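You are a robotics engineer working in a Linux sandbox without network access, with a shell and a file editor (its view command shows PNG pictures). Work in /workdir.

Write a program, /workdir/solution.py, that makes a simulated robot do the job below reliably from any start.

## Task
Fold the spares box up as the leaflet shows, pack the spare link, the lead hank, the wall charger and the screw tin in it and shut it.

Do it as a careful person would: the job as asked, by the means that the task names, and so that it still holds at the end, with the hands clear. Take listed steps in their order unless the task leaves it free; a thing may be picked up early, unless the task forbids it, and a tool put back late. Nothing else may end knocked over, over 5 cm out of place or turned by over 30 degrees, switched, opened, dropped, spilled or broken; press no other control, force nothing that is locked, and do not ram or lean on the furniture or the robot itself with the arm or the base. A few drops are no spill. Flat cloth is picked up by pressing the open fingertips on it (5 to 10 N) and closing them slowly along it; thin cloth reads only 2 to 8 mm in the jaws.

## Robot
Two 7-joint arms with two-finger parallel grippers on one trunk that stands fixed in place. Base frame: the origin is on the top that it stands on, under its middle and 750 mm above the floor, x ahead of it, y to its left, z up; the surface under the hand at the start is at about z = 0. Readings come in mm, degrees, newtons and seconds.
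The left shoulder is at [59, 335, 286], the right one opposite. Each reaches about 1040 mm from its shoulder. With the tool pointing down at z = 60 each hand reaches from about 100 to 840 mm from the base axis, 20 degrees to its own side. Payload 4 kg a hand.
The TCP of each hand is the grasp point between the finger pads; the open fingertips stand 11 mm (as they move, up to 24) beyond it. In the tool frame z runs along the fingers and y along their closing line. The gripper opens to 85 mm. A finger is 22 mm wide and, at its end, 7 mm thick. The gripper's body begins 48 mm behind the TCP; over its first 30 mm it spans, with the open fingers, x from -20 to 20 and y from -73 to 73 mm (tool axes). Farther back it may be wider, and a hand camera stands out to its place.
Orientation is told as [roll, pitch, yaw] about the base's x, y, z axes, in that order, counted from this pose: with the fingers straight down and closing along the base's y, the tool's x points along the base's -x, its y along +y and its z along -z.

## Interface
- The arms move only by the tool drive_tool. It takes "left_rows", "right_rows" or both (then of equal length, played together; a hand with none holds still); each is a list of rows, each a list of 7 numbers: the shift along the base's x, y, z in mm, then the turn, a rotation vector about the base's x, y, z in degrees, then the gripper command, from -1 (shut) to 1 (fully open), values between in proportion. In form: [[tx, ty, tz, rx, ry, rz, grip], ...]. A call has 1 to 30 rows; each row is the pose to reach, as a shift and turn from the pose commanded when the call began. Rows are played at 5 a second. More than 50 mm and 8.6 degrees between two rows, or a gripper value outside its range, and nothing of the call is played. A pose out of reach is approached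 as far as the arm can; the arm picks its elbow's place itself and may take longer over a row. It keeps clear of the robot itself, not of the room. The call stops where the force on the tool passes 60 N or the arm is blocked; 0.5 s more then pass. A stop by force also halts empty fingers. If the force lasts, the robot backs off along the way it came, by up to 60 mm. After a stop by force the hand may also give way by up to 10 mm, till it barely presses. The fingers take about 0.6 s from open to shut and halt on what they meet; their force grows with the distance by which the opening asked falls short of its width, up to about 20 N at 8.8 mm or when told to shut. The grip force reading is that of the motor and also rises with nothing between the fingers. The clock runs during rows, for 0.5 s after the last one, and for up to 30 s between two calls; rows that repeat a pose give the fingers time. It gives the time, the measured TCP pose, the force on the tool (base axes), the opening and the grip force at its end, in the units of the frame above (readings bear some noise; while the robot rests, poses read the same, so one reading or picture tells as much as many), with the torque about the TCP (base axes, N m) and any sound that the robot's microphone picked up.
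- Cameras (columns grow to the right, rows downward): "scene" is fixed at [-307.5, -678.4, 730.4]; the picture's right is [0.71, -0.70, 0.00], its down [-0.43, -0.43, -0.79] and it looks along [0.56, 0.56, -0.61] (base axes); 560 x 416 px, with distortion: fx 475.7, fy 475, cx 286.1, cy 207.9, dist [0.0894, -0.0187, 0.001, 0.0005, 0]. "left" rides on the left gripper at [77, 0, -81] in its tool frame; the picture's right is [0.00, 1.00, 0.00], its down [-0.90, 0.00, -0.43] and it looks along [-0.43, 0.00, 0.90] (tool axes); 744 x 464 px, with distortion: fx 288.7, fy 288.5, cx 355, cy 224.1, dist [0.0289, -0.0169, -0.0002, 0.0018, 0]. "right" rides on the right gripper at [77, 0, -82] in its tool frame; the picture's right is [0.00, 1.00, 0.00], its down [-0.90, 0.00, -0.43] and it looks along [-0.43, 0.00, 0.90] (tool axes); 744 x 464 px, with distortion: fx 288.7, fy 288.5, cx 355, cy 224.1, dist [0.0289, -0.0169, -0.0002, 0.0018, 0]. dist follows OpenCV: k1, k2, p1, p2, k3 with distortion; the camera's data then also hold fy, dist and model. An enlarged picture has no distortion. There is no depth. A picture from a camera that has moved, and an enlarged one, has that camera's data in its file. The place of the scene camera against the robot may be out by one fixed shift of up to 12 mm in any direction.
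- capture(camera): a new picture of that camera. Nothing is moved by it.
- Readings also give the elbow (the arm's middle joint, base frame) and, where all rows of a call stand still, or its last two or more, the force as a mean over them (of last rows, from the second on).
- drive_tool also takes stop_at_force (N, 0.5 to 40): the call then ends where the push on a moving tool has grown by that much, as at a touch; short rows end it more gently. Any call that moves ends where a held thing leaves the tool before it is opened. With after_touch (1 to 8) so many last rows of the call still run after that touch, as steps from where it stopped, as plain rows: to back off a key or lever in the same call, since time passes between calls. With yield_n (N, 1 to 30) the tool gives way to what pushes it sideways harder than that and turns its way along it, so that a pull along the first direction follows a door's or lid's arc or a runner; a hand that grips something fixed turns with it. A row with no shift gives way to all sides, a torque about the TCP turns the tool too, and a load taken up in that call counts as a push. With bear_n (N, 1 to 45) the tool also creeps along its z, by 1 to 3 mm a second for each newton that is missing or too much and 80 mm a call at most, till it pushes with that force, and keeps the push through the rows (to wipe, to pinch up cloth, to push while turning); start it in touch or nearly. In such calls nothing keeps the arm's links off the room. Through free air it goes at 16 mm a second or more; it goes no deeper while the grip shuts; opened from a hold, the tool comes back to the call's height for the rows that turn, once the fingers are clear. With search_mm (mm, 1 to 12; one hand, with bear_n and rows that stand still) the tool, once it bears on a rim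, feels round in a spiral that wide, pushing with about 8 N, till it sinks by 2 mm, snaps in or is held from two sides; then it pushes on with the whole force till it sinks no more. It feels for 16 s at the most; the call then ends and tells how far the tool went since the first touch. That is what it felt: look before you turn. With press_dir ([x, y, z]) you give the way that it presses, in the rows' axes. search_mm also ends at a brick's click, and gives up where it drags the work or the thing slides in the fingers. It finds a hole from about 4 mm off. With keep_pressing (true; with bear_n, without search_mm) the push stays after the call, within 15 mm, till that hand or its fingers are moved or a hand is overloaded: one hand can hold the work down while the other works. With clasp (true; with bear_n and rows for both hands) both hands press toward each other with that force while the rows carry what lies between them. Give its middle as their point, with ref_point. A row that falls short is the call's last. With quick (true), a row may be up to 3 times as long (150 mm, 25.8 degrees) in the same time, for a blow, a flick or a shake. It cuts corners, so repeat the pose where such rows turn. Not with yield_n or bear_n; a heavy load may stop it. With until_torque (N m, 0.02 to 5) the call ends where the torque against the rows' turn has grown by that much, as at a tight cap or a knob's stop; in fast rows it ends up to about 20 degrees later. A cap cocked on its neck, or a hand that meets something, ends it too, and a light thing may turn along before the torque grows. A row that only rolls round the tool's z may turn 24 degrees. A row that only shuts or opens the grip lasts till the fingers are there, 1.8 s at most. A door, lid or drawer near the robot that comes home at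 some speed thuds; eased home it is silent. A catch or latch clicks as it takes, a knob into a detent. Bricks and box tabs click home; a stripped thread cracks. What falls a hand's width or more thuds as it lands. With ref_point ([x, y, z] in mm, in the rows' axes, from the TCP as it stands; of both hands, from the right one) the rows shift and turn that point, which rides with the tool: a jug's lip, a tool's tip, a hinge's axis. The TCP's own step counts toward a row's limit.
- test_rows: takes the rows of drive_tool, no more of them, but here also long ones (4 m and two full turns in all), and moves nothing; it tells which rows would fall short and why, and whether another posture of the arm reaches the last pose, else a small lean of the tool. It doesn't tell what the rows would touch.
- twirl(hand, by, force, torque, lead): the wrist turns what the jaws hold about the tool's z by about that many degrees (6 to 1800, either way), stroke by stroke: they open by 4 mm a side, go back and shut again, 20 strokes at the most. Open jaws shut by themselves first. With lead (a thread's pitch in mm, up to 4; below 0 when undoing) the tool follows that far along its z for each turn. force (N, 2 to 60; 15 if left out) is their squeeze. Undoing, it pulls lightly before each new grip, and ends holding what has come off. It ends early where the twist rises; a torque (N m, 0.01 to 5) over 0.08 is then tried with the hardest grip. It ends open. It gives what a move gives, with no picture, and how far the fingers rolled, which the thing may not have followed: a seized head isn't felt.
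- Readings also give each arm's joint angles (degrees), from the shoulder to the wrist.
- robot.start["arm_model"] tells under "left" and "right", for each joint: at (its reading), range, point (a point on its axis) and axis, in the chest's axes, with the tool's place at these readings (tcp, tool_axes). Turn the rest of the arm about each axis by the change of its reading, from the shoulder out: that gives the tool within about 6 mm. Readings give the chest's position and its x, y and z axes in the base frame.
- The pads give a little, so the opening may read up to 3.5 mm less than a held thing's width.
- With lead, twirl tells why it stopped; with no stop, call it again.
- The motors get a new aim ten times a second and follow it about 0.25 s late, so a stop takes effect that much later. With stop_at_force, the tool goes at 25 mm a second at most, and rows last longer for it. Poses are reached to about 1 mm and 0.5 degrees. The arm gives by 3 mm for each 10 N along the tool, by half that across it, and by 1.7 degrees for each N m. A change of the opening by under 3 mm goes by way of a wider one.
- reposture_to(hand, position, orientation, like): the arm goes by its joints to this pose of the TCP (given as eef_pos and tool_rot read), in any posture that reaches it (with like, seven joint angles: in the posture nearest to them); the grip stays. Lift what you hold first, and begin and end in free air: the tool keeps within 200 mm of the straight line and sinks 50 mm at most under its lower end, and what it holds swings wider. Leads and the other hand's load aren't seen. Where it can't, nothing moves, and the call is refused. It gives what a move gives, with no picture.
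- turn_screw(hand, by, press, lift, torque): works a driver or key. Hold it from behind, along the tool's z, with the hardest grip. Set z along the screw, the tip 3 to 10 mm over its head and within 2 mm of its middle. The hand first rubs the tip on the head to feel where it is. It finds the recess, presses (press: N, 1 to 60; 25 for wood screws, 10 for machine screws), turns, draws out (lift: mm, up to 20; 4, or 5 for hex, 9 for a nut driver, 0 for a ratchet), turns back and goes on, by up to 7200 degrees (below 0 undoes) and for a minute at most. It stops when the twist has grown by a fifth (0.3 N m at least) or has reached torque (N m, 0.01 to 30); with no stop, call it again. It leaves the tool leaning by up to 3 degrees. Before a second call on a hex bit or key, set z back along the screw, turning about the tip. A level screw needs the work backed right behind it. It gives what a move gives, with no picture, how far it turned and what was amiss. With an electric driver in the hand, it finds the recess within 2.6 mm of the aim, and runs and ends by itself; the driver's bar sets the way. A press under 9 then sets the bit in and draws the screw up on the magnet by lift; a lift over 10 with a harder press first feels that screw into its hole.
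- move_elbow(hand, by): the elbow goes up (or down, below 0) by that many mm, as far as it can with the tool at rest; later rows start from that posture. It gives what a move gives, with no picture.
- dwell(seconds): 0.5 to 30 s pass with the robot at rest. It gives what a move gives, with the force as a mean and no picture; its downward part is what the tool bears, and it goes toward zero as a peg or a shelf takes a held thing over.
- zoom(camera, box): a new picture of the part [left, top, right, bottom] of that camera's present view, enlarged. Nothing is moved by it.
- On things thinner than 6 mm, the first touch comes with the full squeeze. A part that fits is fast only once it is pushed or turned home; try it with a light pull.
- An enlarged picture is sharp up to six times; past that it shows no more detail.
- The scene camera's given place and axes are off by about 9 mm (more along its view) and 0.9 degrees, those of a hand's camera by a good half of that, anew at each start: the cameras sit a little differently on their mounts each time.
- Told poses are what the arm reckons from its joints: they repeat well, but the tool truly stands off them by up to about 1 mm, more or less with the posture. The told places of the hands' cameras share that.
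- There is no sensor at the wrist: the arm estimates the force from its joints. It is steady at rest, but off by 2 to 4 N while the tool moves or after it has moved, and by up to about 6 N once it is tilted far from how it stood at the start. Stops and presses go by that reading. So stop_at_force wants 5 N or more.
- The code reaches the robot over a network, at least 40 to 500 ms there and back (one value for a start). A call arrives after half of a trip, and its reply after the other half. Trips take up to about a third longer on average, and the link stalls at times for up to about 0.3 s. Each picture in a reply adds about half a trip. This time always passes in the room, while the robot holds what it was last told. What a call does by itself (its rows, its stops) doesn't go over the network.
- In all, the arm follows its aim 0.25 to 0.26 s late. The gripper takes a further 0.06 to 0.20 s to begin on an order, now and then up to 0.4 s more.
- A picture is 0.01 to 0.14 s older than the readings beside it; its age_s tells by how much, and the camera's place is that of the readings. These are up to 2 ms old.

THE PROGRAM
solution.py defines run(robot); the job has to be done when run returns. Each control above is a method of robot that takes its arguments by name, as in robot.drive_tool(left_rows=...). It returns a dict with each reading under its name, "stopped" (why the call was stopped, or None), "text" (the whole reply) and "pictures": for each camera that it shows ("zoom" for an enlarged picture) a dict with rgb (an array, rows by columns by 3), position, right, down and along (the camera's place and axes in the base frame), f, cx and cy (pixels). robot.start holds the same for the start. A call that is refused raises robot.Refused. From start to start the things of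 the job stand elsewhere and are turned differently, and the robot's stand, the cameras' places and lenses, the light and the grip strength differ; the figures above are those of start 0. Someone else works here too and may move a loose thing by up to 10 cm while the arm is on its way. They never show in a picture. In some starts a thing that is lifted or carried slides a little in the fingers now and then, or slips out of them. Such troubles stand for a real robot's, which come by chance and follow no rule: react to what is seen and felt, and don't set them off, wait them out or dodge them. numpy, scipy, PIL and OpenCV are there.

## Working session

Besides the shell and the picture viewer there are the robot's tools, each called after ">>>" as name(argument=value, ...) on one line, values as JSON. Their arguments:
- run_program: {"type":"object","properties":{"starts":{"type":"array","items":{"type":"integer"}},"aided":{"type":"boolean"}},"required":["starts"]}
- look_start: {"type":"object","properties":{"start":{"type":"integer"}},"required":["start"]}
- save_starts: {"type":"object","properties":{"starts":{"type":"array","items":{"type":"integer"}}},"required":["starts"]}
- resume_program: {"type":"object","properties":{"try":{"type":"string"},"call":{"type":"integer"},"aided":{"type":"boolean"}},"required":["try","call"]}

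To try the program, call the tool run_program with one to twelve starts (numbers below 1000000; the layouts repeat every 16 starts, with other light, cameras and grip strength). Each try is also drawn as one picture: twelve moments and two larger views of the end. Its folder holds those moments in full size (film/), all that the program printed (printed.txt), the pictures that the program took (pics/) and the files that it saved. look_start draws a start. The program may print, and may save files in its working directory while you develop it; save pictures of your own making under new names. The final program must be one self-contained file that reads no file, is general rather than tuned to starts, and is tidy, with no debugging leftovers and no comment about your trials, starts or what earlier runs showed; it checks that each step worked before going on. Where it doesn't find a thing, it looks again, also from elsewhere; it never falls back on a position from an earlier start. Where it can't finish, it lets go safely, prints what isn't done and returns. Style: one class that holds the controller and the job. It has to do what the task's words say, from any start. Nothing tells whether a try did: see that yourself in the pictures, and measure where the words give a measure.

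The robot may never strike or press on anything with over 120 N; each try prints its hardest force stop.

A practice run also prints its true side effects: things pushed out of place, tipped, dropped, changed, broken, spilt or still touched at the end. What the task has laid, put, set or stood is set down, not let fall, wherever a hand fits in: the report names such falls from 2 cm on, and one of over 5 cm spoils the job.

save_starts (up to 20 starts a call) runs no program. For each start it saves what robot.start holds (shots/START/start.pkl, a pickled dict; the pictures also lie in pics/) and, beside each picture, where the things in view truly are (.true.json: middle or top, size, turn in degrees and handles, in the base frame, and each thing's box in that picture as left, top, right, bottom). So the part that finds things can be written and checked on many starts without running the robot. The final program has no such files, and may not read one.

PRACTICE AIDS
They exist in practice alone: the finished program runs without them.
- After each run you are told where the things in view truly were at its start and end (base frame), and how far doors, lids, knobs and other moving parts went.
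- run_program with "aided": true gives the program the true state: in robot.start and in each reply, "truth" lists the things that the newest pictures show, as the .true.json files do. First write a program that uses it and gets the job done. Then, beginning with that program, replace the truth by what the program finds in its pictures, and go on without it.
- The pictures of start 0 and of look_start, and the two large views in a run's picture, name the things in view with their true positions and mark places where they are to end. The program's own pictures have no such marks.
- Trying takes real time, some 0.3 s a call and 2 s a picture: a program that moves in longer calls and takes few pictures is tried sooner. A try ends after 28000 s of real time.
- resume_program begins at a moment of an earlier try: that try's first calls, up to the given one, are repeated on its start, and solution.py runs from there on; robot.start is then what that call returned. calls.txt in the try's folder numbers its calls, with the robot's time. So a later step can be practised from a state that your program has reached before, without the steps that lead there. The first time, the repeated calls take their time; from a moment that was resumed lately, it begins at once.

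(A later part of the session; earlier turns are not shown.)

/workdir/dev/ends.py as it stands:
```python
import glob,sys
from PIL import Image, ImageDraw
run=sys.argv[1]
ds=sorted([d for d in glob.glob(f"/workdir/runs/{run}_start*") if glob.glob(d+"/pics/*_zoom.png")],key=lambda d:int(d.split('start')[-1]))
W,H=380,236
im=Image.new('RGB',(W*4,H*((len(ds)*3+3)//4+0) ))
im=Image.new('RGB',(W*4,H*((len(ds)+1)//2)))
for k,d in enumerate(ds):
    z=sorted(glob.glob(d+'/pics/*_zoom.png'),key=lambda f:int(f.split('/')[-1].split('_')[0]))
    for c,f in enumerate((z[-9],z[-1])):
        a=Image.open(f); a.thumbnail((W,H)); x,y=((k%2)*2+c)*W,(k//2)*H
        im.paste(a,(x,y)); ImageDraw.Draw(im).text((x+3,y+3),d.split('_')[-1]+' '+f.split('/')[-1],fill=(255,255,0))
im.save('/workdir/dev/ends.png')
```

View /workdir/dev/ends.png

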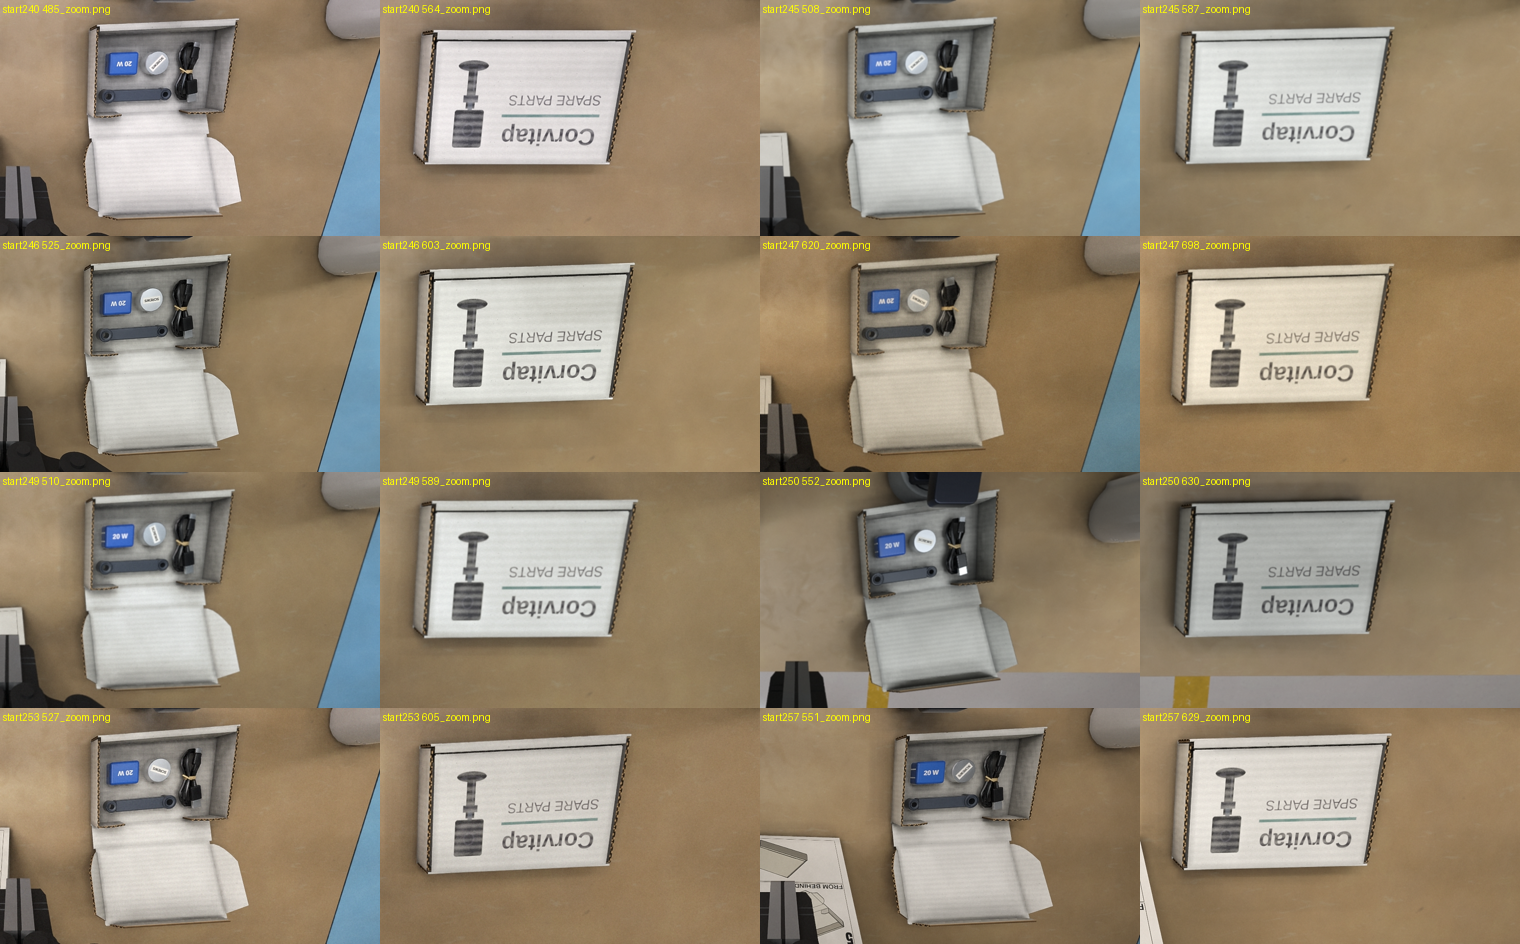

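>>> run_program(starts=[258,259,260,264,267,268,270,271], aided=false)

```text
start 258: the program ran to its end; ended at 1284 s after 499 calls; force stops 0; side effects: none; picture: runs/105_start258/film.png
truly, at the start (base frame, mm): spares box middle [161.0, -3.0, 2.0], turned 91.0 degrees; spare link middle [208.0, -196.0, 8.0], turned 178.0 degrees; spares box inside top [159.0, -3.0, 3.0], turned 91.0 degrees; lead hank middle [42.0, -208.0, 11.0], turned 150.0 degrees; wall charger middle [270.0, 207.0, 11.0], turned 126.0 degrees; screw tin middle [88.0, 246.0, 9.0], turned 84.0 degrees; spares box left front ear middle [249.0, -117.0, 2.0], turned to 0.0 degrees (shut 90.0, open 0.0); spares box inner wall middle [291.0, -1.0, 2.0], turned to 0.0 degrees (shut 90.0, open 0.0); spares box wall top middle [269.0, -2.0, 2.0], turned to -0.0 degrees (shut 90.0, open 0.0); spares box front wall middle [247.0, -2.0, 2.0], turned to -0.0 degrees (shut 90.0, open 0.0); spares box left side middle [162.0, -119.0, 2.0], turned to 0.0 degrees (shut 90.0, open 0.0); spares box right front ear middle [246.0, 113.0, 2.0], turned to 0.0 degrees (shut 90.0, open 0.0); spares box left back ear middle [77.0, -119.0, 2.0], turned to 0.0 degrees (shut 90.0, open 0.0)
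truly, at the end (base frame, mm): spares box middle [212.0, 35.0, 2.0], turned -90.0 degrees; spares box inside top [213.0, 35.0, 3.0], turned -90.0 degrees; spares box left lid wing middle [213.0, 128.0, 25.0], turned to 86.9 degrees (shut 90.0, open 0.0); spares box left side middle [211.0, 132.0, 21.0], turned to 89.2 degrees (shut 90.0, open 0.0); spares box lid middle [216.0, 35.0, 39.0], turned to 89.9 degrees (shut 90.0, open 0.0); spares box right lid wing middle [214.0, -57.0, 25.0], turned to 86.9 degrees (shut 90.0, open 0.0); spares box right side middle [212.0, -61.0, 21.0], turned to 89.2 degrees (shut 90.0, open 0.0); spares box wall top middle [148.0, 35.0, 40.0], turned to 88.8 degrees (shut 90.0, open 0.0); spares box lid flap middle [155.0, 35.0, 24.0], turned to 90.5 degrees (shut 90.0, open 0.0); spares box right front ear middle [148.0, -38.0, 21.0], turned to 89.5 degrees (shut 90.0, open 0.0); spares box right back ear middle [275.0, -39.0, 21.0], turned to 90.1 degrees (shut 90.0, open 0.0); spares box inner wall middle [152.0, 35.0, 21.0], turned to 90.1 degrees (shut 90.0, open 0.0); spares box front wall middle [145.0, 35.0, 21.0], turned to 89.2 degrees (shut 90.0, open 0.0); spares box back wall middle [278.0, 36.0, 21.0], turned to 90.7 degrees (shut 90.0, open 0.0)
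truly, parts that move: spares box left front ear turns from 90 (shut) to 0 (open) degrees: 0 at the start, -74.2 to 164.9 on the way, 89.5 at the end; spares box inner wall turns from 90 (shut) to 0 (open) degrees: 0 at the start, 0 to 149.8 on the way, 90.1 at the end; spares box wall top turns from 90 (shut) to 0 (open) degrees: -0 at the start, -0 to 91.3 on the way, 88.8 at the end; spares box front wall turns from 90 (shut) to 0 (open) degrees: -0 at the start, -0.2 to 90.7 on the way, 89.2 at the end; spares box left side turns from 90 (shut) to 0 (open) degrees: 0 at the start, 0 to 160.3 on the way, 89.2 at the end; spares box right front ear turns from 90 (shut) to 0 (open) degrees: 0 at the start, -78.7 to 160.8 on the way, 89.5 at the end; spares box left back ear turns from 90 (shut) to 0 (open) degrees: 0 at the start, -74.1 to 172 on the way, 90.1 at the end; spares box right side turns from 90 (shut) to 0 (open) degrees: 0 at the start, 0 to 160.8 on the way, 89.2 at the end
The box is folded, packed and shut.

start 259: the program ran to its end; ended at 1428 s after 524 calls; force stops 0; side effects: none; picture: runs/105_start259/film.png
truly, at the start (base frame, mm): spares box middle [166.0, -21.0, 2.0], turned 86.0 degrees; spare link middle [236.0, -241.0, 8.0], turned 164.0 degrees; spares box inside top [165.0, -21.0, 3.0], turned 86.0 degrees; lead hank middle [43.0, -215.0, 11.0], turned 146.0 degrees; wall charger middle [152.0, 163.0, 11.0], turned 111.0 degrees; screw tin middle [73.0, 227.0, 9.0], turned 84.0 degrees; spares box right front ear middle [262.0, 87.0, 2.0], turned to 0.0 degrees (shut 90.0, open 0.0); spares box inner wall middle [296.0, -31.0, 2.0], turned to 0.0 degrees (shut 90.0, open 0.0); spares box left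 front ear middle [244.0, -143.0, 2.0], turned to 0.0 degrees (shut 90.0, open 0.0); spares box wall top middle [274.0, -30.0, 2.0], turned to -0.0 degrees (shut 90.0, open 0.0); spares box front wall middle [252.0, -28.0, 2.0], turned to -0.0 degrees (shut 90.0, open 0.0); spares box right side middle [175.0, 94.0, 2.0], turned to 0.0 degrees (shut 90.0, open 0.0); spares box left side middle [157.0, -136.0, 2.0], turned to 0.0 degrees (shut 90.0, open 0.0)
truly, at the end (base frame, mm): spares box middle [209.0, 36.0, 2.0], turned -89.0 degrees; spares box inside top [211.0, 36.0, 3.0], turned -89.0 degrees; spares box left lid wing middle [210.0, 129.0, 25.0], turned to 86.8 degrees (shut 90.0, open 0.0); spares box left side middle [208.0, 133.0, 21.0], turned to 89.1 degrees (shut 90.0, open 0.0); spares box lid middle [213.0, 36.0, 39.0], turned to 90.0 degrees (shut 90.0, open 0.0); spares box right lid wing middle [212.0, -57.0, 25.0], turned to 86.8 degrees (shut 90.0, open 0.0); spares box right side middle [210.0, -61.0, 21.0], turned to 89.1 degrees (shut 90.0, open 0.0); spares box wall top middle [145.0, 35.0, 39.0], turned to 91.4 degrees (shut 90.0, open 0.0); spares box lid flap middle [152.0, 35.0, 23.0], turned to 91.1 degrees (shut 90.0, open 0.0); spares box right back ear middle [273.0, -38.0, 21.0], turned to 90.2 degrees (shut 90.0, open 0.0); spares box right front ear middle [146.0, -38.0, 21.0], turned to 89.5 degrees (shut 90.0, open 0.0); spares box back wall middle [275.0, 37.0, 21.0], turned to 90.7 degrees (shut 90.0, open 0.0); spares box inner wall middle [149.0, 35.0, 21.0], turned to 87.5 degrees (shut 90.0, open 0.0); spares box front wall middle [142.0, 35.0, 21.0], turned to 89.2 degrees (shut 90.0, open 0.0); box leaflet middle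 [-113.0, 340.0, 133.0], turned 94.0 degrees
truly, parts that move: spares box right front ear turns from 90 (shut) to 0 (open) degrees: 0 at the start, -76.8 to 163.2 on the way, 89.5 at the end; spares box inner wall turns from 90 (shut) to 0 (open) degrees: 0 at the start, 0 to 149.3 on the way, 87.5 at the end; spares box left front ear turns from 90 (shut) to 0 (open) degrees: 0 at the start, -77.7 to 165.5 on the way, 89.5 at the end; spares box wall top turns from 90 (shut) to 0 (open) degrees: -0 at the start, -0 to 93.7 on the way, 91.4 at the end; spares box front wall turns from 90 (shut) to 0 (open) degrees: -0 at the start, -0.2 to 90.8 on the way, 89.2 at the end; spares box right side turns from 90 (shut) to 0 (open) degrees: 0 at the start, 0 to 160.3 on the way, 89.1 at the end; spares box left side turns from 90 (shut) to 0 (open) degrees: 0 at the start, 0 to 160.6 on the way, 89.1 at the end; spares box right back ear turns from 90 (shut) to 0 (open) degrees: 0 at the start, -76.8 to 172 on the way, 90.2 at the end
The box is folded, packed and shut.

start 260: the program ran to its end; ended at 1137 s after 513 calls; force stops 0; side effects: none; picture: runs/105_start260/film.png
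truly, at the start (base frame, mm): spares box middle [197.0, -7.0, 2.0], turned -102.0 degrees; spare link middle [16.0, 170.0, 8.0], turned 26.0 degrees; spares box inside top [199.0, -8.0, 3.0], turned -102.0 degrees; lead hank middle [154.0, 215.0, 11.0], turned -15.0 degrees; wall charger middle [116.0, -201.0, 11.0], turned -122.0 degrees; screw tin middle [186.0, -190.0, 9.0], turned -91.0 degrees; spares box right lid wing middle [340.0, -146.0, 2.0], turned to 0.0 degrees (shut 90.0, open 0.0); box leaflet middle [357.0, -409.0, 133.0], turned -82.0 degrees; spares box left lid wing middle [384.0, 61.0, 2.0], turned to 0.0 degrees (shut 90.0, open 0.0); spares box lid flap middle [434.0, -58.0, 2.0], turned to 0.0 degrees (shut 90.0, open 0.0); spares box left back ear middle [304.0, 88.0, 2.0], turned to 0.0 degrees (shut 90.0, open 0.0); spares box right back ear middle [256.0, -138.0, 2.0], turned to 0.0 degrees (shut 90.0, open 0.0); spares box lid middle [360.0, -42.0, 2.0], turned to -0.0 degrees (shut 90.0, open 0.0); spares box back wall middle [281.0, -25.0, 2.0], turned to -0.0 degrees (shut 90.0, open 0.0); spares box left side middle [221.0, 106.0, 2.0], turned to 0.0 degrees (shut 90.0, open 0.0); spares box right side middle [173.0, -120.0, 2.0], turned to 0.0 degrees (shut 90.0, open 0.0)
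truly, at the end (base frame, mm): spares box middle [201.0, 36.0, 2.0], turned -89.0 degrees; spares box inside top [202.0, 37.0, 3.0], turned -89.0 degrees; spares box left lid wing middle [200.0, 129.0, 25.0], turned to 86.8 degrees (shut 90.0, open 0.0); spares box left side middle [198.0, 133.0, 21.0], turned to 88.9 degrees (shut 90.0, open 0.0); spares box lid middle [205.0, 37.0, 39.0], turned to 90.3 degrees (shut 90.0, open 0.0); spares box right lid wing middle [205.0, -56.0, 25.0], turned to 86.8 degrees (shut 90.0, open 0.0); spares box right side middle [203.0, -60.0, 21.0], turned to 89.1 degrees (shut 90.0, open 0.0); spares box wall top middle [137.0, 35.0, 40.0], turned to 88.2 degrees (shut 90.0, open 0.0); spares box back wall middle [267.0, 38.0, 21.0], turned to 90.7 degrees (shut 90.0, open 0.0); spares box right back ear middle [266.0, -37.0, 21.0], turned to 90.1 degrees (shut 90.0, open 0.0); spares box lid flap middle [144.0, 35.0, 23.0], turned to 90.3 degrees (shut 90.0, open 0.0); spares box inner wall middle [141.0, 35.0, 21.0], turned to 90.7 degrees (shut 90.0, open 0.0); spares box right front ear middle [139.0, -38.0, 21.0], turned to 89.5 degrees (shut 90.0, open 0.0); spares box front wall middle [134.0, 35.0, 21.0], turned to 89.2 degrees (shut 90.0, open 0.0); box leaflet middle [357.0, -409.0, 133.0], turned -82.0 degrees
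truly, parts that move: spares box right lid wing turns from 90 (shut) to 0 (open) degrees: 0 at the start, 0 to 94.5 on the way, 86.8 at the end; spares box left lid wing turns from 90 (shut) to 0 (open) degrees: 0 at the start, -0.1 to 92.8 on the way, 86.8 at the end; spares box lid flap turns from 90 (shut) to 0 (open) degrees: 0 at the start, -0.2 to 172 on the way, 90.3 at the end; spares box left back ear turns from 90 (shut) to 0 (open) degrees: 0 at the start, -74.5 to 172 on the way, 90.1 at the end; spares box right back ear turns from 90 (shut) to 0 (open) degrees: 0 at the start, -78 to 172 on the way, 90.1 at the end; spares box lid turns from 90 (shut) to 0 (open) degrees: -0 at the start, -0.2 to 90.3 on the way, 90.3 at the end; spares box back wall turns from 90 (shut) to 0 (open) degrees: -0 at the start, -0.6 to 90.7 on the way, 90.7 at the end; spares box left side turns from 90 (shut) to 0 (open) degrees: 0 at the start, 0 to 160.3 on the way, 88.9 at the end
The box is folded, packed and shut.

start 264: the program ran to its end; ended at 1248 s after 523 calls; force stops 0; side effects: none; picture: runs/105_start264/film.png
truly, at the start (base frame, mm): spares box middle [165.0, -33.0, 2.0], turned -81.0 degrees; spare link middle [16.0, 169.0, 8.0], turned 32.0 degrees; spares box inside top [167.0, -33.0, 3.0], turned -81.0 degrees; lead hank middle [164.0, 216.0, 11.0], turned -6.0 degrees; wall charger middle [7.0, -178.0, 11.0], turned -107.0 degrees; screw tin middle [167.0, -264.0, 9.0], turned -126.0 degrees; box leaflet middle [346.0, -382.0, 133.0], turned -80.0 degrees; spares box left lid wing middle [314.0, 99.0, 2.0], turned to 0.0 degrees (shut 90.0, open 0.0); spares box lid flap middle [404.0, 6.0, 2.0], turned to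 0.0 degrees (shut 90.0, open 0.0); spares box lid middle [329.0, -6.0, 2.0], turned to -0.0 degrees (shut 90.0, open 0.0); spares box right lid wing middle [349.0, -110.0, 2.0], turned to 0.0 degrees (shut 90.0, open 0.0); spares box left back ear middle [230.0, 95.0, 2.0], turned to 0.0 degrees (shut 90.0, open 0.0); spares box back wall middle [250.0, -19.0, 2.0], turned to -0.0 degrees (shut 90.0, open 0.0); spares box right back ear middle [267.0, -133.0, 2.0], turned to 0.0 degrees (shut 90.0, open 0.0); spares box left side middle [146.0, 81.0, 2.0], turned to 0.0 degrees (shut 90.0, open 0.0); spares box right side middle [184.0, -147.0, 2.0], turned to 0.0 degrees (shut 90.0, open 0.0)
truly, at the end (base frame, mm): spares box middle [200.0, 35.0, 2.0], turned -88.0 degrees; spares box inside top [202.0, 35.0, 3.0], turned -88.0 degrees; spares box left lid wing middle [200.0, 128.0, 25.0], turned to 86.8 degrees (shut 90.0, open 0.0); spares box left side middle [197.0, 132.0, 21.0], turned to 88.8 degrees (shut 90.0, open 0.0); spares box lid middle [205.0, 35.0, 39.0], turned to 89.8 degrees (shut 90.0, open 0.0); spares box right lid wing middle [205.0, -58.0, 25.0], turned to 86.9 degrees (shut 90.0, open 0.0); spares box right side middle [203.0, -62.0, 21.0], turned to 89.2 degrees (shut 90.0, open 0.0); spares box wall top middle [137.0, 33.0, 40.0], turned to 87.2 degrees (shut 90.0, open 0.0); box leaflet middle [346.0, -382.0, 133.0], turned -80.0 degrees; spares box right back ear middle [266.0, -38.0, 21.0], turned to 90.1 degrees (shut 90.0, open 0.0); spares box back wall middle [267.0, 37.0, 21.0], turned to 90.7 degrees (shut 90.0, open 0.0); spares box lid flap middle [144.0, 33.0, 24.0], turned to 91.0 degrees (shut 90.0, open 0.0); spares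 box right front ear middle [139.0, -40.0, 21.0], turned to 89.5 degrees (shut 90.0, open 0.0); spares box inner wall middle [141.0, 33.0, 21.0], turned to 91.7 degrees (shut 90.0, open 0.0); spares box front wall middle [133.0, 33.0, 21.0], turned to 89.2 degrees (shut 90.0, open 0.0)
truly, parts that move: spares box left lid wing turns from 90 (shut) to 0 (open) degrees: 0 at the start, -0.1 to 94.9 on the way, 86.8 at the end; spares box lid flap turns from 90 (shut) to 0 (open) degrees: 0 at the start, -0.1 to 172 on the way, 91 at the end; spares box lid turns from 90 (shut) to 0 (open) degrees: -0 at the start, -0.2 to 89.8 on the way, 89.8 at the end; spares box right lid wing turns from 90 (shut) to 0 (open) degrees: 0 at the start, 0 to 95.7 on the way, 86.9 at the end; spares box left back ear turns from 90 (shut) to 0 (open) degrees: 0 at the start, -68.6 to 172 on the way, 90.1 at the end; spares box back wall turns from 90 (shut) to 0 (open) degrees: -0 at the start, -0.5 to 90.7 on the way, 90.7 at the end; spares box right back ear turns from 90 (shut) to 0 (open) degrees: 0 at the start, -58.7 to 172 on the way, 90.1 at the end; spares box left side turns from 90 (shut) to 0 (open) degrees: 0 at the start, 0 to 158.8 on the way, 88.8 at the end
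The box is folded, packed and shut.

start 267: the program ran to its end; ended at 1159 s after 514 calls; force stops 0; side effects: none; picture: runs/105_start267/film.png
truly, at the start (base frame, mm): spares box middle [146.0, 15.0, 2.0], turned -83.0 degrees; spare link middle [41.0, 173.0, 8.0], turned 7.0 degrees; spares box inside top [148.0, 15.0, 3.0], turned -83.0 degrees; wall charger middle [105.0, -193.0, 11.0], turned -102.0 degrees; spares box left lid wing middle [301.0, 141.0, 2.0], turned to 0.0 degrees (shut 90.0, open 0.0); box leaflet middle [360.0, -401.0, 133.0], turned -93.0 degrees; spares box left back ear middle [216.0, 140.0, 2.0], turned to 0.0 degrees (shut 90.0, open 0.0); spares box lid flap middle [387.0, 45.0, 2.0], turned to 0.0 degrees (shut 90.0, open 0.0); spares box right lid wing middle [327.0, -69.0, 2.0], turned to 0.0 degrees (shut 90.0, open 0.0); spares box lid middle [311.0, 36.0, 2.0], turned to -0.0 degrees (shut 90.0, open 0.0); spares box right back ear middle [245.0, -89.0, 2.0], turned to 0.0 degrees (shut 90.0, open 0.0); spares box back wall middle [232.0, 26.0, 2.0], turned to -0.0 degrees (shut 90.0, open 0.0); spares box left side middle [132.0, 130.0, 2.0], turned to 0.0 degrees (shut 90.0, open 0.0); spares box right side middle [161.0, -100.0, 2.0], turned to 0.0 degrees (shut 90.0, open 0.0)
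truly, at the end (base frame, mm): spares box middle [200.0, 37.0, 2.0], turned -89.0 degrees; spares box inside top [202.0, 37.0, 3.0], turned -89.0 degrees; spares box left lid wing middle [201.0, 129.0, 25.0], turned to 86.7 degrees (shut 90.0, open 0.0); spares box left side middle [199.0, 133.0, 21.0], turned to 88.8 degrees (shut 90.0, open 0.0); spares box lid middle [205.0, 37.0, 39.0], turned to 89.8 degrees (shut 90.0, open 0.0); spares box right lid wing middle [204.0, -56.0, 25.0], turned to 86.8 degrees (shut 90.0, open 0.0); spares box right side middle [202.0, -60.0, 21.0], turned to 89.1 degrees (shut 90.0, open 0.0); spares box wall top middle [137.0, 36.0, 40.0], turned to 88.2 degrees (shut 90.0, open 0.0); spares box right back ear middle [265.0, -37.0, 21.0], turned to 90.1 degrees (shut 90.0, open 0.0); spares box lid flap middle [144.0, 36.0, 24.0], turned to 90.6 degrees (shut 90.0, open 0.0); spares box back wall middle [267.0, 38.0, 21.0], turned to 90.7 degrees (shut 90.0, open 0.0); spares box right front ear middle [138.0, -38.0, 21.0], turned to 89.5 degrees (shut 90.0, open 0.0); spares box inner wall middle [141.0, 36.0, 21.0], turned to 90.8 degrees (shut 90.0, open 0.0); spares box front wall middle [134.0, 36.0, 21.0], turned to 89.2 degrees (shut 90.0, open 0.0); box leaflet middle [360.0, -401.0, 133.0], turned -93.0 degrees
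truly, parts that move: spares box left lid wing turns from 90 (shut) to 0 (open) degrees: 0 at the start, -0.1 to 92.7 on the way, 86.7 at the end; spares box left back ear turns from 90 (shut) to 0 (open) degrees: 0 at the start, -78 to 172 on the way, 90 at the end; spares box lid flap turns from 90 (shut) to 0 (open) degrees: 0 at the start, 0 to 172 on the way, 90.6 at the end; spares box right lid wing turns from 90 (shut) to 0 (open) degrees: 0 at the start, 0 to 96.3 on the way, 86.8 at the end; spares box lid turns from 90 (shut) to 0 (open) degrees: -0 at the start, -0.2 to 89.8 on the way, 89.8 at the end; spares box right back ear turns from 90 (shut) to 0 (open) degrees: 0 at the start, -77.1 to 172 on the way, 90.1 at the end; spares box back wall turns from 90 (shut) to 0 (open) degrees: -0 at the start, -0.3 to 90.7 on the way, 90.7 at the end; spares box left side turns from 90 (shut) to 0 (open) degrees: 0 at the start, 0 to 160.6 on the way, 88.8 at the end
The box is folded, packed and shut.

start 268: the program ran to its end; ended at 1260 s after 542 calls; force stops 0; side effects: none; picture: runs/105_start268/film.png
truly, at the start (base frame, mm): spares box middle [139.0, -44.0, 2.0], turned -91.0 degrees; spare link middle [150.0, 220.0, 8.0], turned -2.0 degrees; spares box inside top [141.0, -44.0, 3.0], turned -91.0 degrees; lead hank middle [212.0, 143.0, 11.0], turned 4.0 degrees; wall charger middle [32.0, -234.0, 11.0], turned -65.0 degrees; box leaflet middle [350.0, -401.0, 133.0], turned -89.0 degrees; spares box left lid wing middle [310.0, 59.0, 2.0], turned to 0.0 degrees (shut 90.0, open 0.0); spares box lid flap middle [382.0, -48.0, 2.0], turned to 0.0 degrees (shut 90.0, open 0.0); spares box lid middle [306.0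, -47.0, 2.0], turned to -0.0 degrees (shut 90.0, open 0.0); spares box left back ear middle [226.0, 70.0, 2.0], turned to 0.0 degrees (shut 90.0, open 0.0); spares box back wall middle [225.0, -45.0, 2.0], turned to -0.0 degrees (shut 90.0, open 0.0); spares box right lid wing middle [306.0, -153.0, 2.0], turned to 0.0 degrees (shut 90.0, open 0.0); spares box left side middle [141.0, 72.0, 2.0], turned to 0.0 degrees (shut 90.0, open 0.0); spares box right back ear middle [222.0, -161.0, 2.0], turned to 0.0 degrees (shut 90.0, open 0.0); spares box right side middle [138.0, -160.0, 2.0], turned to 0.0 degrees (shut 90.0, open 0.0); spares box front wall middle [54.0, -43.0, 2.0], turned to -0.0 degrees (shut 90.0, open 0.0)
truly, at the end (base frame, mm): spares box middle [200.0, 32.0, 2.0], turned -89.0 degrees; spares box inside top [202.0, 32.0, 3.0], turned -89.0 degrees; spares box left lid wing middle [201.0, 125.0, 25.0], turned to 86.8 degrees (shut 90.0, open 0.0); spares box left side middle [199.0, 129.0, 21.0], turned to 88.9 degrees (shut 90.0, open 0.0); spares box lid middle [205.0, 32.0, 39.0], turned to 90.1 degrees (shut 90.0, open 0.0); spares box right lid wing middle [204.0, -61.0, 25.0], turned to 86.9 degrees (shut 90.0, open 0.0); spares box right side middle [202.0, -65.0, 21.0], turned to 89.2 degrees (shut 90.0, open 0.0); spares box wall top middle [137.0, 31.0, 40.0], turned to 88.8 degrees (shut 90.0, open 0.0); spares box right back ear middle [265.0, -42.0, 21.0], turned to 90.1 degrees (shut 90.0, open 0.0); spares box right front ear middle [138.0, -42.0, 21.0], turned to 89.5 degrees (shut 90.0, open 0.0); box leaflet middle [350.0, -401.0, 133.0], turned -89.0 degrees; spares box back wall middle [267.0, 33.0, 21.0], turned to 90.7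 degrees (shut 90.0, open 0.0); spares box lid flap middle [144.0, 31.0, 23.0], turned to 90.4 degrees (shut 90.0, open 0.0); spares box inner wall middle [141.0, 31.0, 21.0], turned to 90.1 degrees (shut 90.0, open 0.0); spares box front wall middle [134.0, 31.0, 21.0], turned to 89.2 degrees (shut 90.0, open 0.0)
truly, parts that move: spares box left lid wing turns from 90 (shut) to 0 (open) degrees: 0 at the start, 0 to 98 on the way, 86.8 at the end; spares box lid flap turns from 90 (shut) to 0 (open) degrees: 0 at the start, 0 to 172 on the way, 90.4 at the end; spares box lid turns from 90 (shut) to 0 (open) degrees: -0 at the start, -0.3 to 90.1 on the way, 90.1 at the end; spares box left back ear turns from 90 (shut) to 0 (open) degrees: 0 at the start, -72.8 to 172 on the way, 90 at the end; spares box back wall turns from 90 (shut) to 0 (open) degrees: -0 at the start, -0.5 to 90.7 on the way, 90.7 at the end; spares box right lid wing turns from 90 (shut) to 0 (open) degrees: 0 at the start, 0 to 90.5 on the way, 86.9 at the end; spares box left side turns from 90 (shut) to 0 (open) degrees: 0 at the start, 0 to 160 on the way, 88.9 at the end; spares box right back ear turns from 90 (shut) to 0 (open) degrees: 0 at the start, -77.7 to 172 on the way, 90.1 at the end
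The box is folded, packed and shut.

start 270: the program ran to its end; ended at 1579 s after 550 calls; force stops 1, the hardest at 67 N; side effects: none; picture: runs/105_start270/film.png
truly, at the start (base frame, mm): spares box middle [186.0, -5.0, 2.0], turned 84.0 degrees; spare link middle [175.0, -209.0, 8.0], turned -147.0 degrees; spares box inside top [185.0, -4.0, 3.0], turned 84.0 degrees; lead hank middle [20.0, -185.0, 11.0], turned -179.0 degrees; wall charger middle [170.0, 177.0, 11.0], turned 86.0 degrees; screw tin middle [118.0, 194.0, 9.0], turned 92.0 degrees; spares box left front ear middle [260.0, -129.0, 2.0], turned to 0.0 degrees (shut 90.0, open 0.0); spares box inner wall middle [316.0, -19.0, 2.0], turned to 0.0 degrees (shut 90.0, open 0.0); spares box wall top middle [294.0, -16.0, 2.0], turned to -0.0 degrees (shut 90.0, open 0.0); spares box right front ear middle [285.0, 101.0, 2.0], turned to 0.0 degrees (shut 90.0, open 0.0); spares box front wall middle [272.0, -14.0, 2.0], turned to -0.0 degrees (shut 90.0, open 0.0); spares box left side middle [174.0, -120.0, 2.0], turned to 0.0 degrees (shut 90.0, open 0.0); spares box right side middle [199.0, 110.0, 2.0], turned to 0.0 degrees (shut 90.0, open 0.0); spares box left back ear middle [90.0, -110.0, 2.0], turned to 0.0 degrees (shut 90.0, open 0.0)
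truly, at the end (base frame, mm): spares box middle [220.0, 41.0, 2.0], turned 94.0 degrees; spare link middle [175.0, -209.0, 8.0], turned -147.0 degrees; spares box inside top [218.0, 41.0, 3.0], turned 94.0 degrees; lead hank middle [20.0, -185.0, 11.0], turned -179.0 degrees; wall charger middle [191.0, 233.0, 11.0], turned 87.0 degrees; screw tin middle [248.0, 285.0, 9.0], turned 153.0 degrees; spares box right side middle [213.0, 139.0, 21.0], turned to 83.8 degrees (shut 90.0, open 0.0); spares box right back ear middle [152.0, 113.0, 23.0], turned to 90.1 degrees (shut 90.0, open 0.0); spares box right front ear middle [280.0, 120.0, 23.0], turned to 85.1 degrees (shut 90.0, open 0.0); spares box inner wall middle [287.0, 45.0, 42.0], turned to 35.4 degrees (shut 90.0, open 0.0); spares box left side middle [226.0, -57.0, 21.0], turned to 83.8 degrees (shut 90.0, open 0.0); spares box wall top middle [307.0, 47.0, 35.0], turned to 76.7 degrees (shut 90.0, open 0.0); spares box left back ear middle [162.0, -40.0, 23.0], turned to 90.7 degrees (shut 90.0, open 0.0); spares box left front ear middle [290.0, -30.0, 23.0], turned to 85.2 degrees (shut 90.0, open 0.0); spares box front wall middle [298.0, 46.0, 17.0], turned to 52.7 degrees (shut 90.0, open 0.0); spares box back wall middle [134.0, 35.0, 2.0], turned to 0.0 degrees (shut 90.0, open 0.0)
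truly, parts that move: spares box left front ear turns from 90 (shut) to 0 (open) degrees: 0 at the start, -71.9 to 163.8 on the way, 85.2 at the end; spares box inner wall turns from 90 (shut) to 0 (open) degrees: 0 at the start, 0 to 75.8 on the way, 35.4 at the end; spares box wall top turns from 90 (shut) to 0 (open) degrees: -0 at the start, -0 to 151.2 on the way, 76.7 at the end; spares box right front ear turns from 90 (shut) to 0 (open) degrees: 0 at the start, -74.7 to 163.3 on the way, 85.1 at the end; spares box front wall turns from 90 (shut) to 0 (open) degrees: -0 at the start, -0.3 to 91.1 on the way, 52.7 at the end; spares box left side turns from 90 (shut) to 0 (open) degrees: 0 at the start, 0 to 159.8 on the way, 83.8 at the end; spares box right side turns from 90 (shut) to 0 (open) degrees: 0 at the start, 0 to 160.4 on the way, 83.8 at the end; spares box left back ear turns from 90 (shut) to 0 (open) degrees: 0 at the start, -71.8 to 172 on the way, 90.7 at the end
While trying to fold the left side: the hand has lost what it held.
While trying to fold the front wall: stopped in row 4 (right hand): the force on the tool passed its limit at 67 N (the readings are from after the stop); the commanded pose is now the measured one.
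While trying to fold the front wall: the inner wall has not rolled over.
While trying to fold the front wall: the inner wall has not rolled over.
While trying to fold the front wall: the inner wall has not rolled over.
While trying to fold the front wall: the inner wall has not rolled over.
Giving up: could not fold the front wall. Not done: fold the tray, fold the lid's wings and flap, pack the things, shut the box.

start 271: the program ran to its end; ended at 1337 s after 509 calls; force stops 0; side effects: none; picture: runs/105_start271/film.png
truly, at the start (base frame, mm): spares box middle [132.0, -29.0, 2.0], turned -94.0 degrees; spare link middle [33.0, 184.0, 8.0], turned -26.0 degrees; spares box inside top [133.0, -29.0, 3.0], turned -94.0 degrees; lead hank middle [203.0, 221.0, 11.0], turned 17.0 degrees; wall charger middle [104.0, -230.0, 11.0], turned -107.0 degrees; screw tin middle [194.0, -264.0, 9.0], turned -56.0 degrees; box leaflet middle [368.0, -401.0, 133.0], turned -91.0 degrees; spares box left lid wing middle [307.0, 65.0, 2.0], turned to 0.0 degrees (shut 90.0, open 0.0); spares box right lid wing middle [293.0, -146.0, 2.0], turned to 0.0 degrees (shut 90.0, open 0.0); spares box lid flap middle [373.0, -46.0, 2.0], turned to 0.0 degrees (shut 90.0, open 0.0); spares box left back ear middle [224.0, 80.0, 2.0], turned to 0.0 degrees (shut 90.0, open 0.0); spares box lid middle [297.0, -40.0, 2.0], turned to -0.0 degrees (shut 90.0, open 0.0); spares box right back ear middle [208.0, -150.0, 2.0], turned to 0.0 degrees (shut 90.0, open 0.0); spares box back wall middle [217.0, -35.0, 2.0], turned to -0.0 degrees (shut 90.0, open 0.0); spares box left side middle [139.0, 86.0, 2.0], turned to 0.0 degrees (shut 90.0, open 0.0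); spares box right side middle [124.0, -144.0, 2.0], turned to 0.0 degrees (shut 90.0, open 0.0)
truly, at the end (base frame, mm): spares box middle [200.0, 37.0, 2.0], turned -88.0 degrees; spares box inside top [202.0, 37.0, 3.0], turned -88.0 degrees; spares box left lid wing middle [199.0, 129.0, 25.0], turned to 86.8 degrees (shut 90.0, open 0.0); spares box left side middle [197.0, 133.0, 21.0], turned to 88.9 degrees (shut 90.0, open 0.0); spares box lid middle [204.0, 37.0, 39.0], turned to 90.0 degrees (shut 90.0, open 0.0); spares box right lid wing middle [205.0, -56.0, 25.0], turned to 86.9 degrees (shut 90.0, open 0.0); spares box right side middle [203.0, -60.0, 21.0], turned to 89.3 degrees (shut 90.0, open 0.0); spares box wall top middle [136.0, 35.0, 40.0], turned to 86.2 degrees (shut 90.0, open 0.0); spares box back wall middle [266.0, 38.0, 21.0], turned to 90.7 degrees (shut 90.0, open 0.0); spares box lid flap middle [144.0, 35.0, 23.0], turned to 92.0 degrees (shut 90.0, open 0.0); spares box right back ear middle [265.0, -37.0, 21.0], turned to 90.6 degrees (shut 90.0, open 0.0); spares box right front ear middle [139.0, -39.0, 21.0], turned to 89.5 degrees (shut 90.0, open 0.0); spares box inner wall middle [140.0, 35.0, 21.0], turned to 92.7 degrees (shut 90.0, open 0.0); spares box front wall middle [133.0, 35.0, 21.0], turned to 89.2 degrees (shut 90.0, open 0.0); box leaflet middle [368.0, -401.0, 133.0], turned -91.0 degrees
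truly, parts that move: spares box left lid wing turns from 90 (shut) to 0 (open) degrees: 0 at the start, 0 to 90.7 on the way, 86.8 at the end; spares box right lid wing turns from 90 (shut) to 0 (open) degrees: 0 at the start, 0 to 100.4 on the way, 86.9 at the end; spares box lid flap turns from 90 (shut) to 0 (open) degrees: 0 at the start, 0 to 172 on the way, 92 at the end; spares box left back ear turns from 90 (shut) to 0 (open) degrees: 0 at the start, -78.9 to 172 on the way, 91.1 at the end; spares box lid turns from 90 (shut) to 0 (open) degrees: -0 at the start, -0.1 to 90 on the way, 90 at the end; spares box right back ear turns from 90 (shut) to 0 (open) degrees: 0 at the start, -78.3 to 172 on the way, 90.6 at the end; spares box back wall turns from 90 (shut) to 0 (open) degrees: -0 at the start, -0.3 to 90.7 on the way, 90.7 at the end; spares box left side turns from 90 (shut) to 0 (open) degrees: 0 at the start, 0 to 161 on the way, 88.9 at the end
The box is folded, packed and shut.
```

```bash
cd /workdir; python3 dev/ends.py 105; cat runs/105_start270/printed.txt; ls runs/105_start270/pics | tr '\n' ' '; echo; grep -n "def " src/g_job*.py
```

```text
While trying to fold the left side: the hand has lost what it held.
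While trying to fold the front wall: stopped in row 4 (right hand): the force on the tool passed its limit at 67 N (the readings are from after the stop); the commanded pose is now the measured one.
While trying to fold the front wall: the inner wall has not rolled over.
While trying to fold the front wall: the inner wall has not rolled over.
While trying to fold the front wall: the inner wall has not rolled over.
While trying to fold the front wall: the inner wall has not rolled over.
Giving up: could not fold the front wall. Not done: fold the tray, fold the lid's wings and flap, pack the things, shut the box.
000_left.json 000_left.png 000_right.json 000_right.png 000_scene.json 000_scene.png 009_left.json 009_left.png 010_right.json 010_right.png 014_left.json 014_left.png 015_right.json 015_right.png 019_left.json 019_left.png 022_left.json 022_left.png 025_left.json 025_left.png 029_right.json 029_right.png 032_right.json 032_right.png 035_right.json 035_right.png 038_left.json 038_left.png 039_right.json 039_right.png 040_zoom.json 040_zoom.png 041_zoom.json 041_zoom.png 042_left.json 042_left.png 044_right.json 044_right.png 045_zoom.json 045_zoom.png 046_zoom.json 046_zoom.png 050_right.json 050_right.png 069_left.json 069_left.png 070_right.json 070_right.png 071_zoom.json 071_zoom.png 072_zoom.json 072_zoom.png 078_right.json 078_right.png 088_left.json 088_left.png 089_right.json 089_right.png 090_zoom.json 090_zoom.png 091_zoom.json 091_zoom.png 096_right.json 096_right.png 105_left.json 105_left.png 106_right.json 106_right.png 107_zoom.json 107_zoom.png 108_zoom.json 108_zoom.png 111_left.json 111_left.png 129_left.json 129_left.png 130_right.json 130_right.png 131_zoom.json 131_zoom.png 132_zoom.json 132_zoom.png 135_left.json 135_left.png 148_left.json 148_left.png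 149_right.json 149_right.png 150_zoom.json 150_zoom.png 151_zoom.json 151_zoom.png 154_left.json 154_left.png 166_left.json 166_left.png 168_right.json 168_right.png 169_zoom.json 169_zoom.png 170_zoom.json 170_zoom.png 175_right.json 175_right.png 187_left.json 187_left.png 188_right.json 188_right.png 189_zoom.json 189_zoom.png 190_zoom.json 190_zoom.png 193_right.json 193_right.png 205_left.json 205_left.png 206_right.json 206_right.png 207_zoom.json 207_zoom.png 208_zoom.json 208_zoom.png 211_right.json 211_right.png 223_left.json 223_left.png 224_right.json 224_right.png 225_zoom.json 225_zoom.png 226_zoom.json 226_zoom.png 230_right.json 230_right.png 254_left.json 254_left.png 255_right.json 255_right.png 256_zoom.json 256_zoom.png 257_zoom.json 257_zoom.png 260_right.json 260_right.png 283_left.json 283_left.png 284_right.json 284_right.png 285_zoom.json 285_zoom.png 286_zoom.json 286_zoom.png 290_left.json 290_left.png 299_left.json 299_left.png 300_right.json 300_right.png 301_zoom.json 301_zoom.png 302_zoom.json 302_zoom.png 307_right.json 307_right.png 315_left.json 315_left.png 316_right.json 316_right.png 317_zoom.json 317_zoom.png 318_zoom.json 318_zoom.png 322_left.json 322_left.png 344_left.json 344_left.png 345_right.json 345_right.png 346_zoom.json 346_zoom.png 347_zoom.json 347_zoom.png 352_left.json 352_left.png 360_left.json 360_left.png 361_right.json 361_right.png 362_zoom.json 362_zoom.png 363_zoom.json 363_zoom.png 368_right.json 368_right.png 376_left.json 376_left.png 377_right.json 377_right.png 378_zoom.json 378_zoom.png 379_zoom.json 379_zoom.png 382_left.json 382_left.png 410_left.json 410_left.png 411_right.json 411_right.png 412_zoom.json 412_zoom.png 413_zoom.json 413_zoom.png 417_left.json 417_left.png 425_left.json 425_left.png 426_right.json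 426_right.png 427_zoom.json 427_zoom.png 428_zoom.json 428_zoom.png 433_right.json 433_right.png 441_left.json 441_left.png 442_right.json 442_right.png 443_zoom.json 443_zoom.png 444_zoom.json 444_zoom.png 448_left.json 448_left.png 475_left.json 475_left.png 476_right.json 476_right.png 477_zoom.json 477_zoom.png 478_zoom.json 478_zoom.png 482_left.json 482_left.png 490_left.json 490_left.png 491_right.json 491_right.png 492_zoom.json 492_zoom.png 493_zoom.json 493_zoom.png 498_right.json 498_right.png 506_left.json 506_left.png 507_right.json 507_right.png 508_zoom.json 508_zoom.png 509_zoom.json 509_zoom.png 512_left.json 512_left.png 539_left.json 539_left.png 540_right.json 540_right.png 541_zoom.json 541_zoom.png 542_zoom.json 542_zoom.png 547_left.json 547_left.png 555_left.json 555_left.png 556_right.json 556_right.png 557_zoom.json 557_zoom.png 558_zoom.json 558_zoom.png 562_right.json 562_right.png 570_left.json 570_left.png 571_right.json 571_right.png 572_zoom.json 572_zoom.png 573_zoom.json 573_zoom.png 577_left.json 577_left.png 600_left.json 600_left.png 601_right.json 601_right.png 602_zoom.json 602_zoom.png 603_zoom.json 603_zoom.png 
4:    def back_off(self):
22:    def until(self, what, done, act, tries=5):
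40:    def stage(self, x, facing=0):
48:    def fold(self, name, least, work, wanted):
50:        def act(attempt):
56:        def bend():
63:    def fold_tray(self):
77:    def fold_lid(self):
83:    def pack(self):
89:    def fits(self, name, pose, margin):
95:    def places_in_box(self, name):
102:    def shut(self):
103:        def slope():
106:        def act(_):
118:    def do(self):
133:def run(robot):
```

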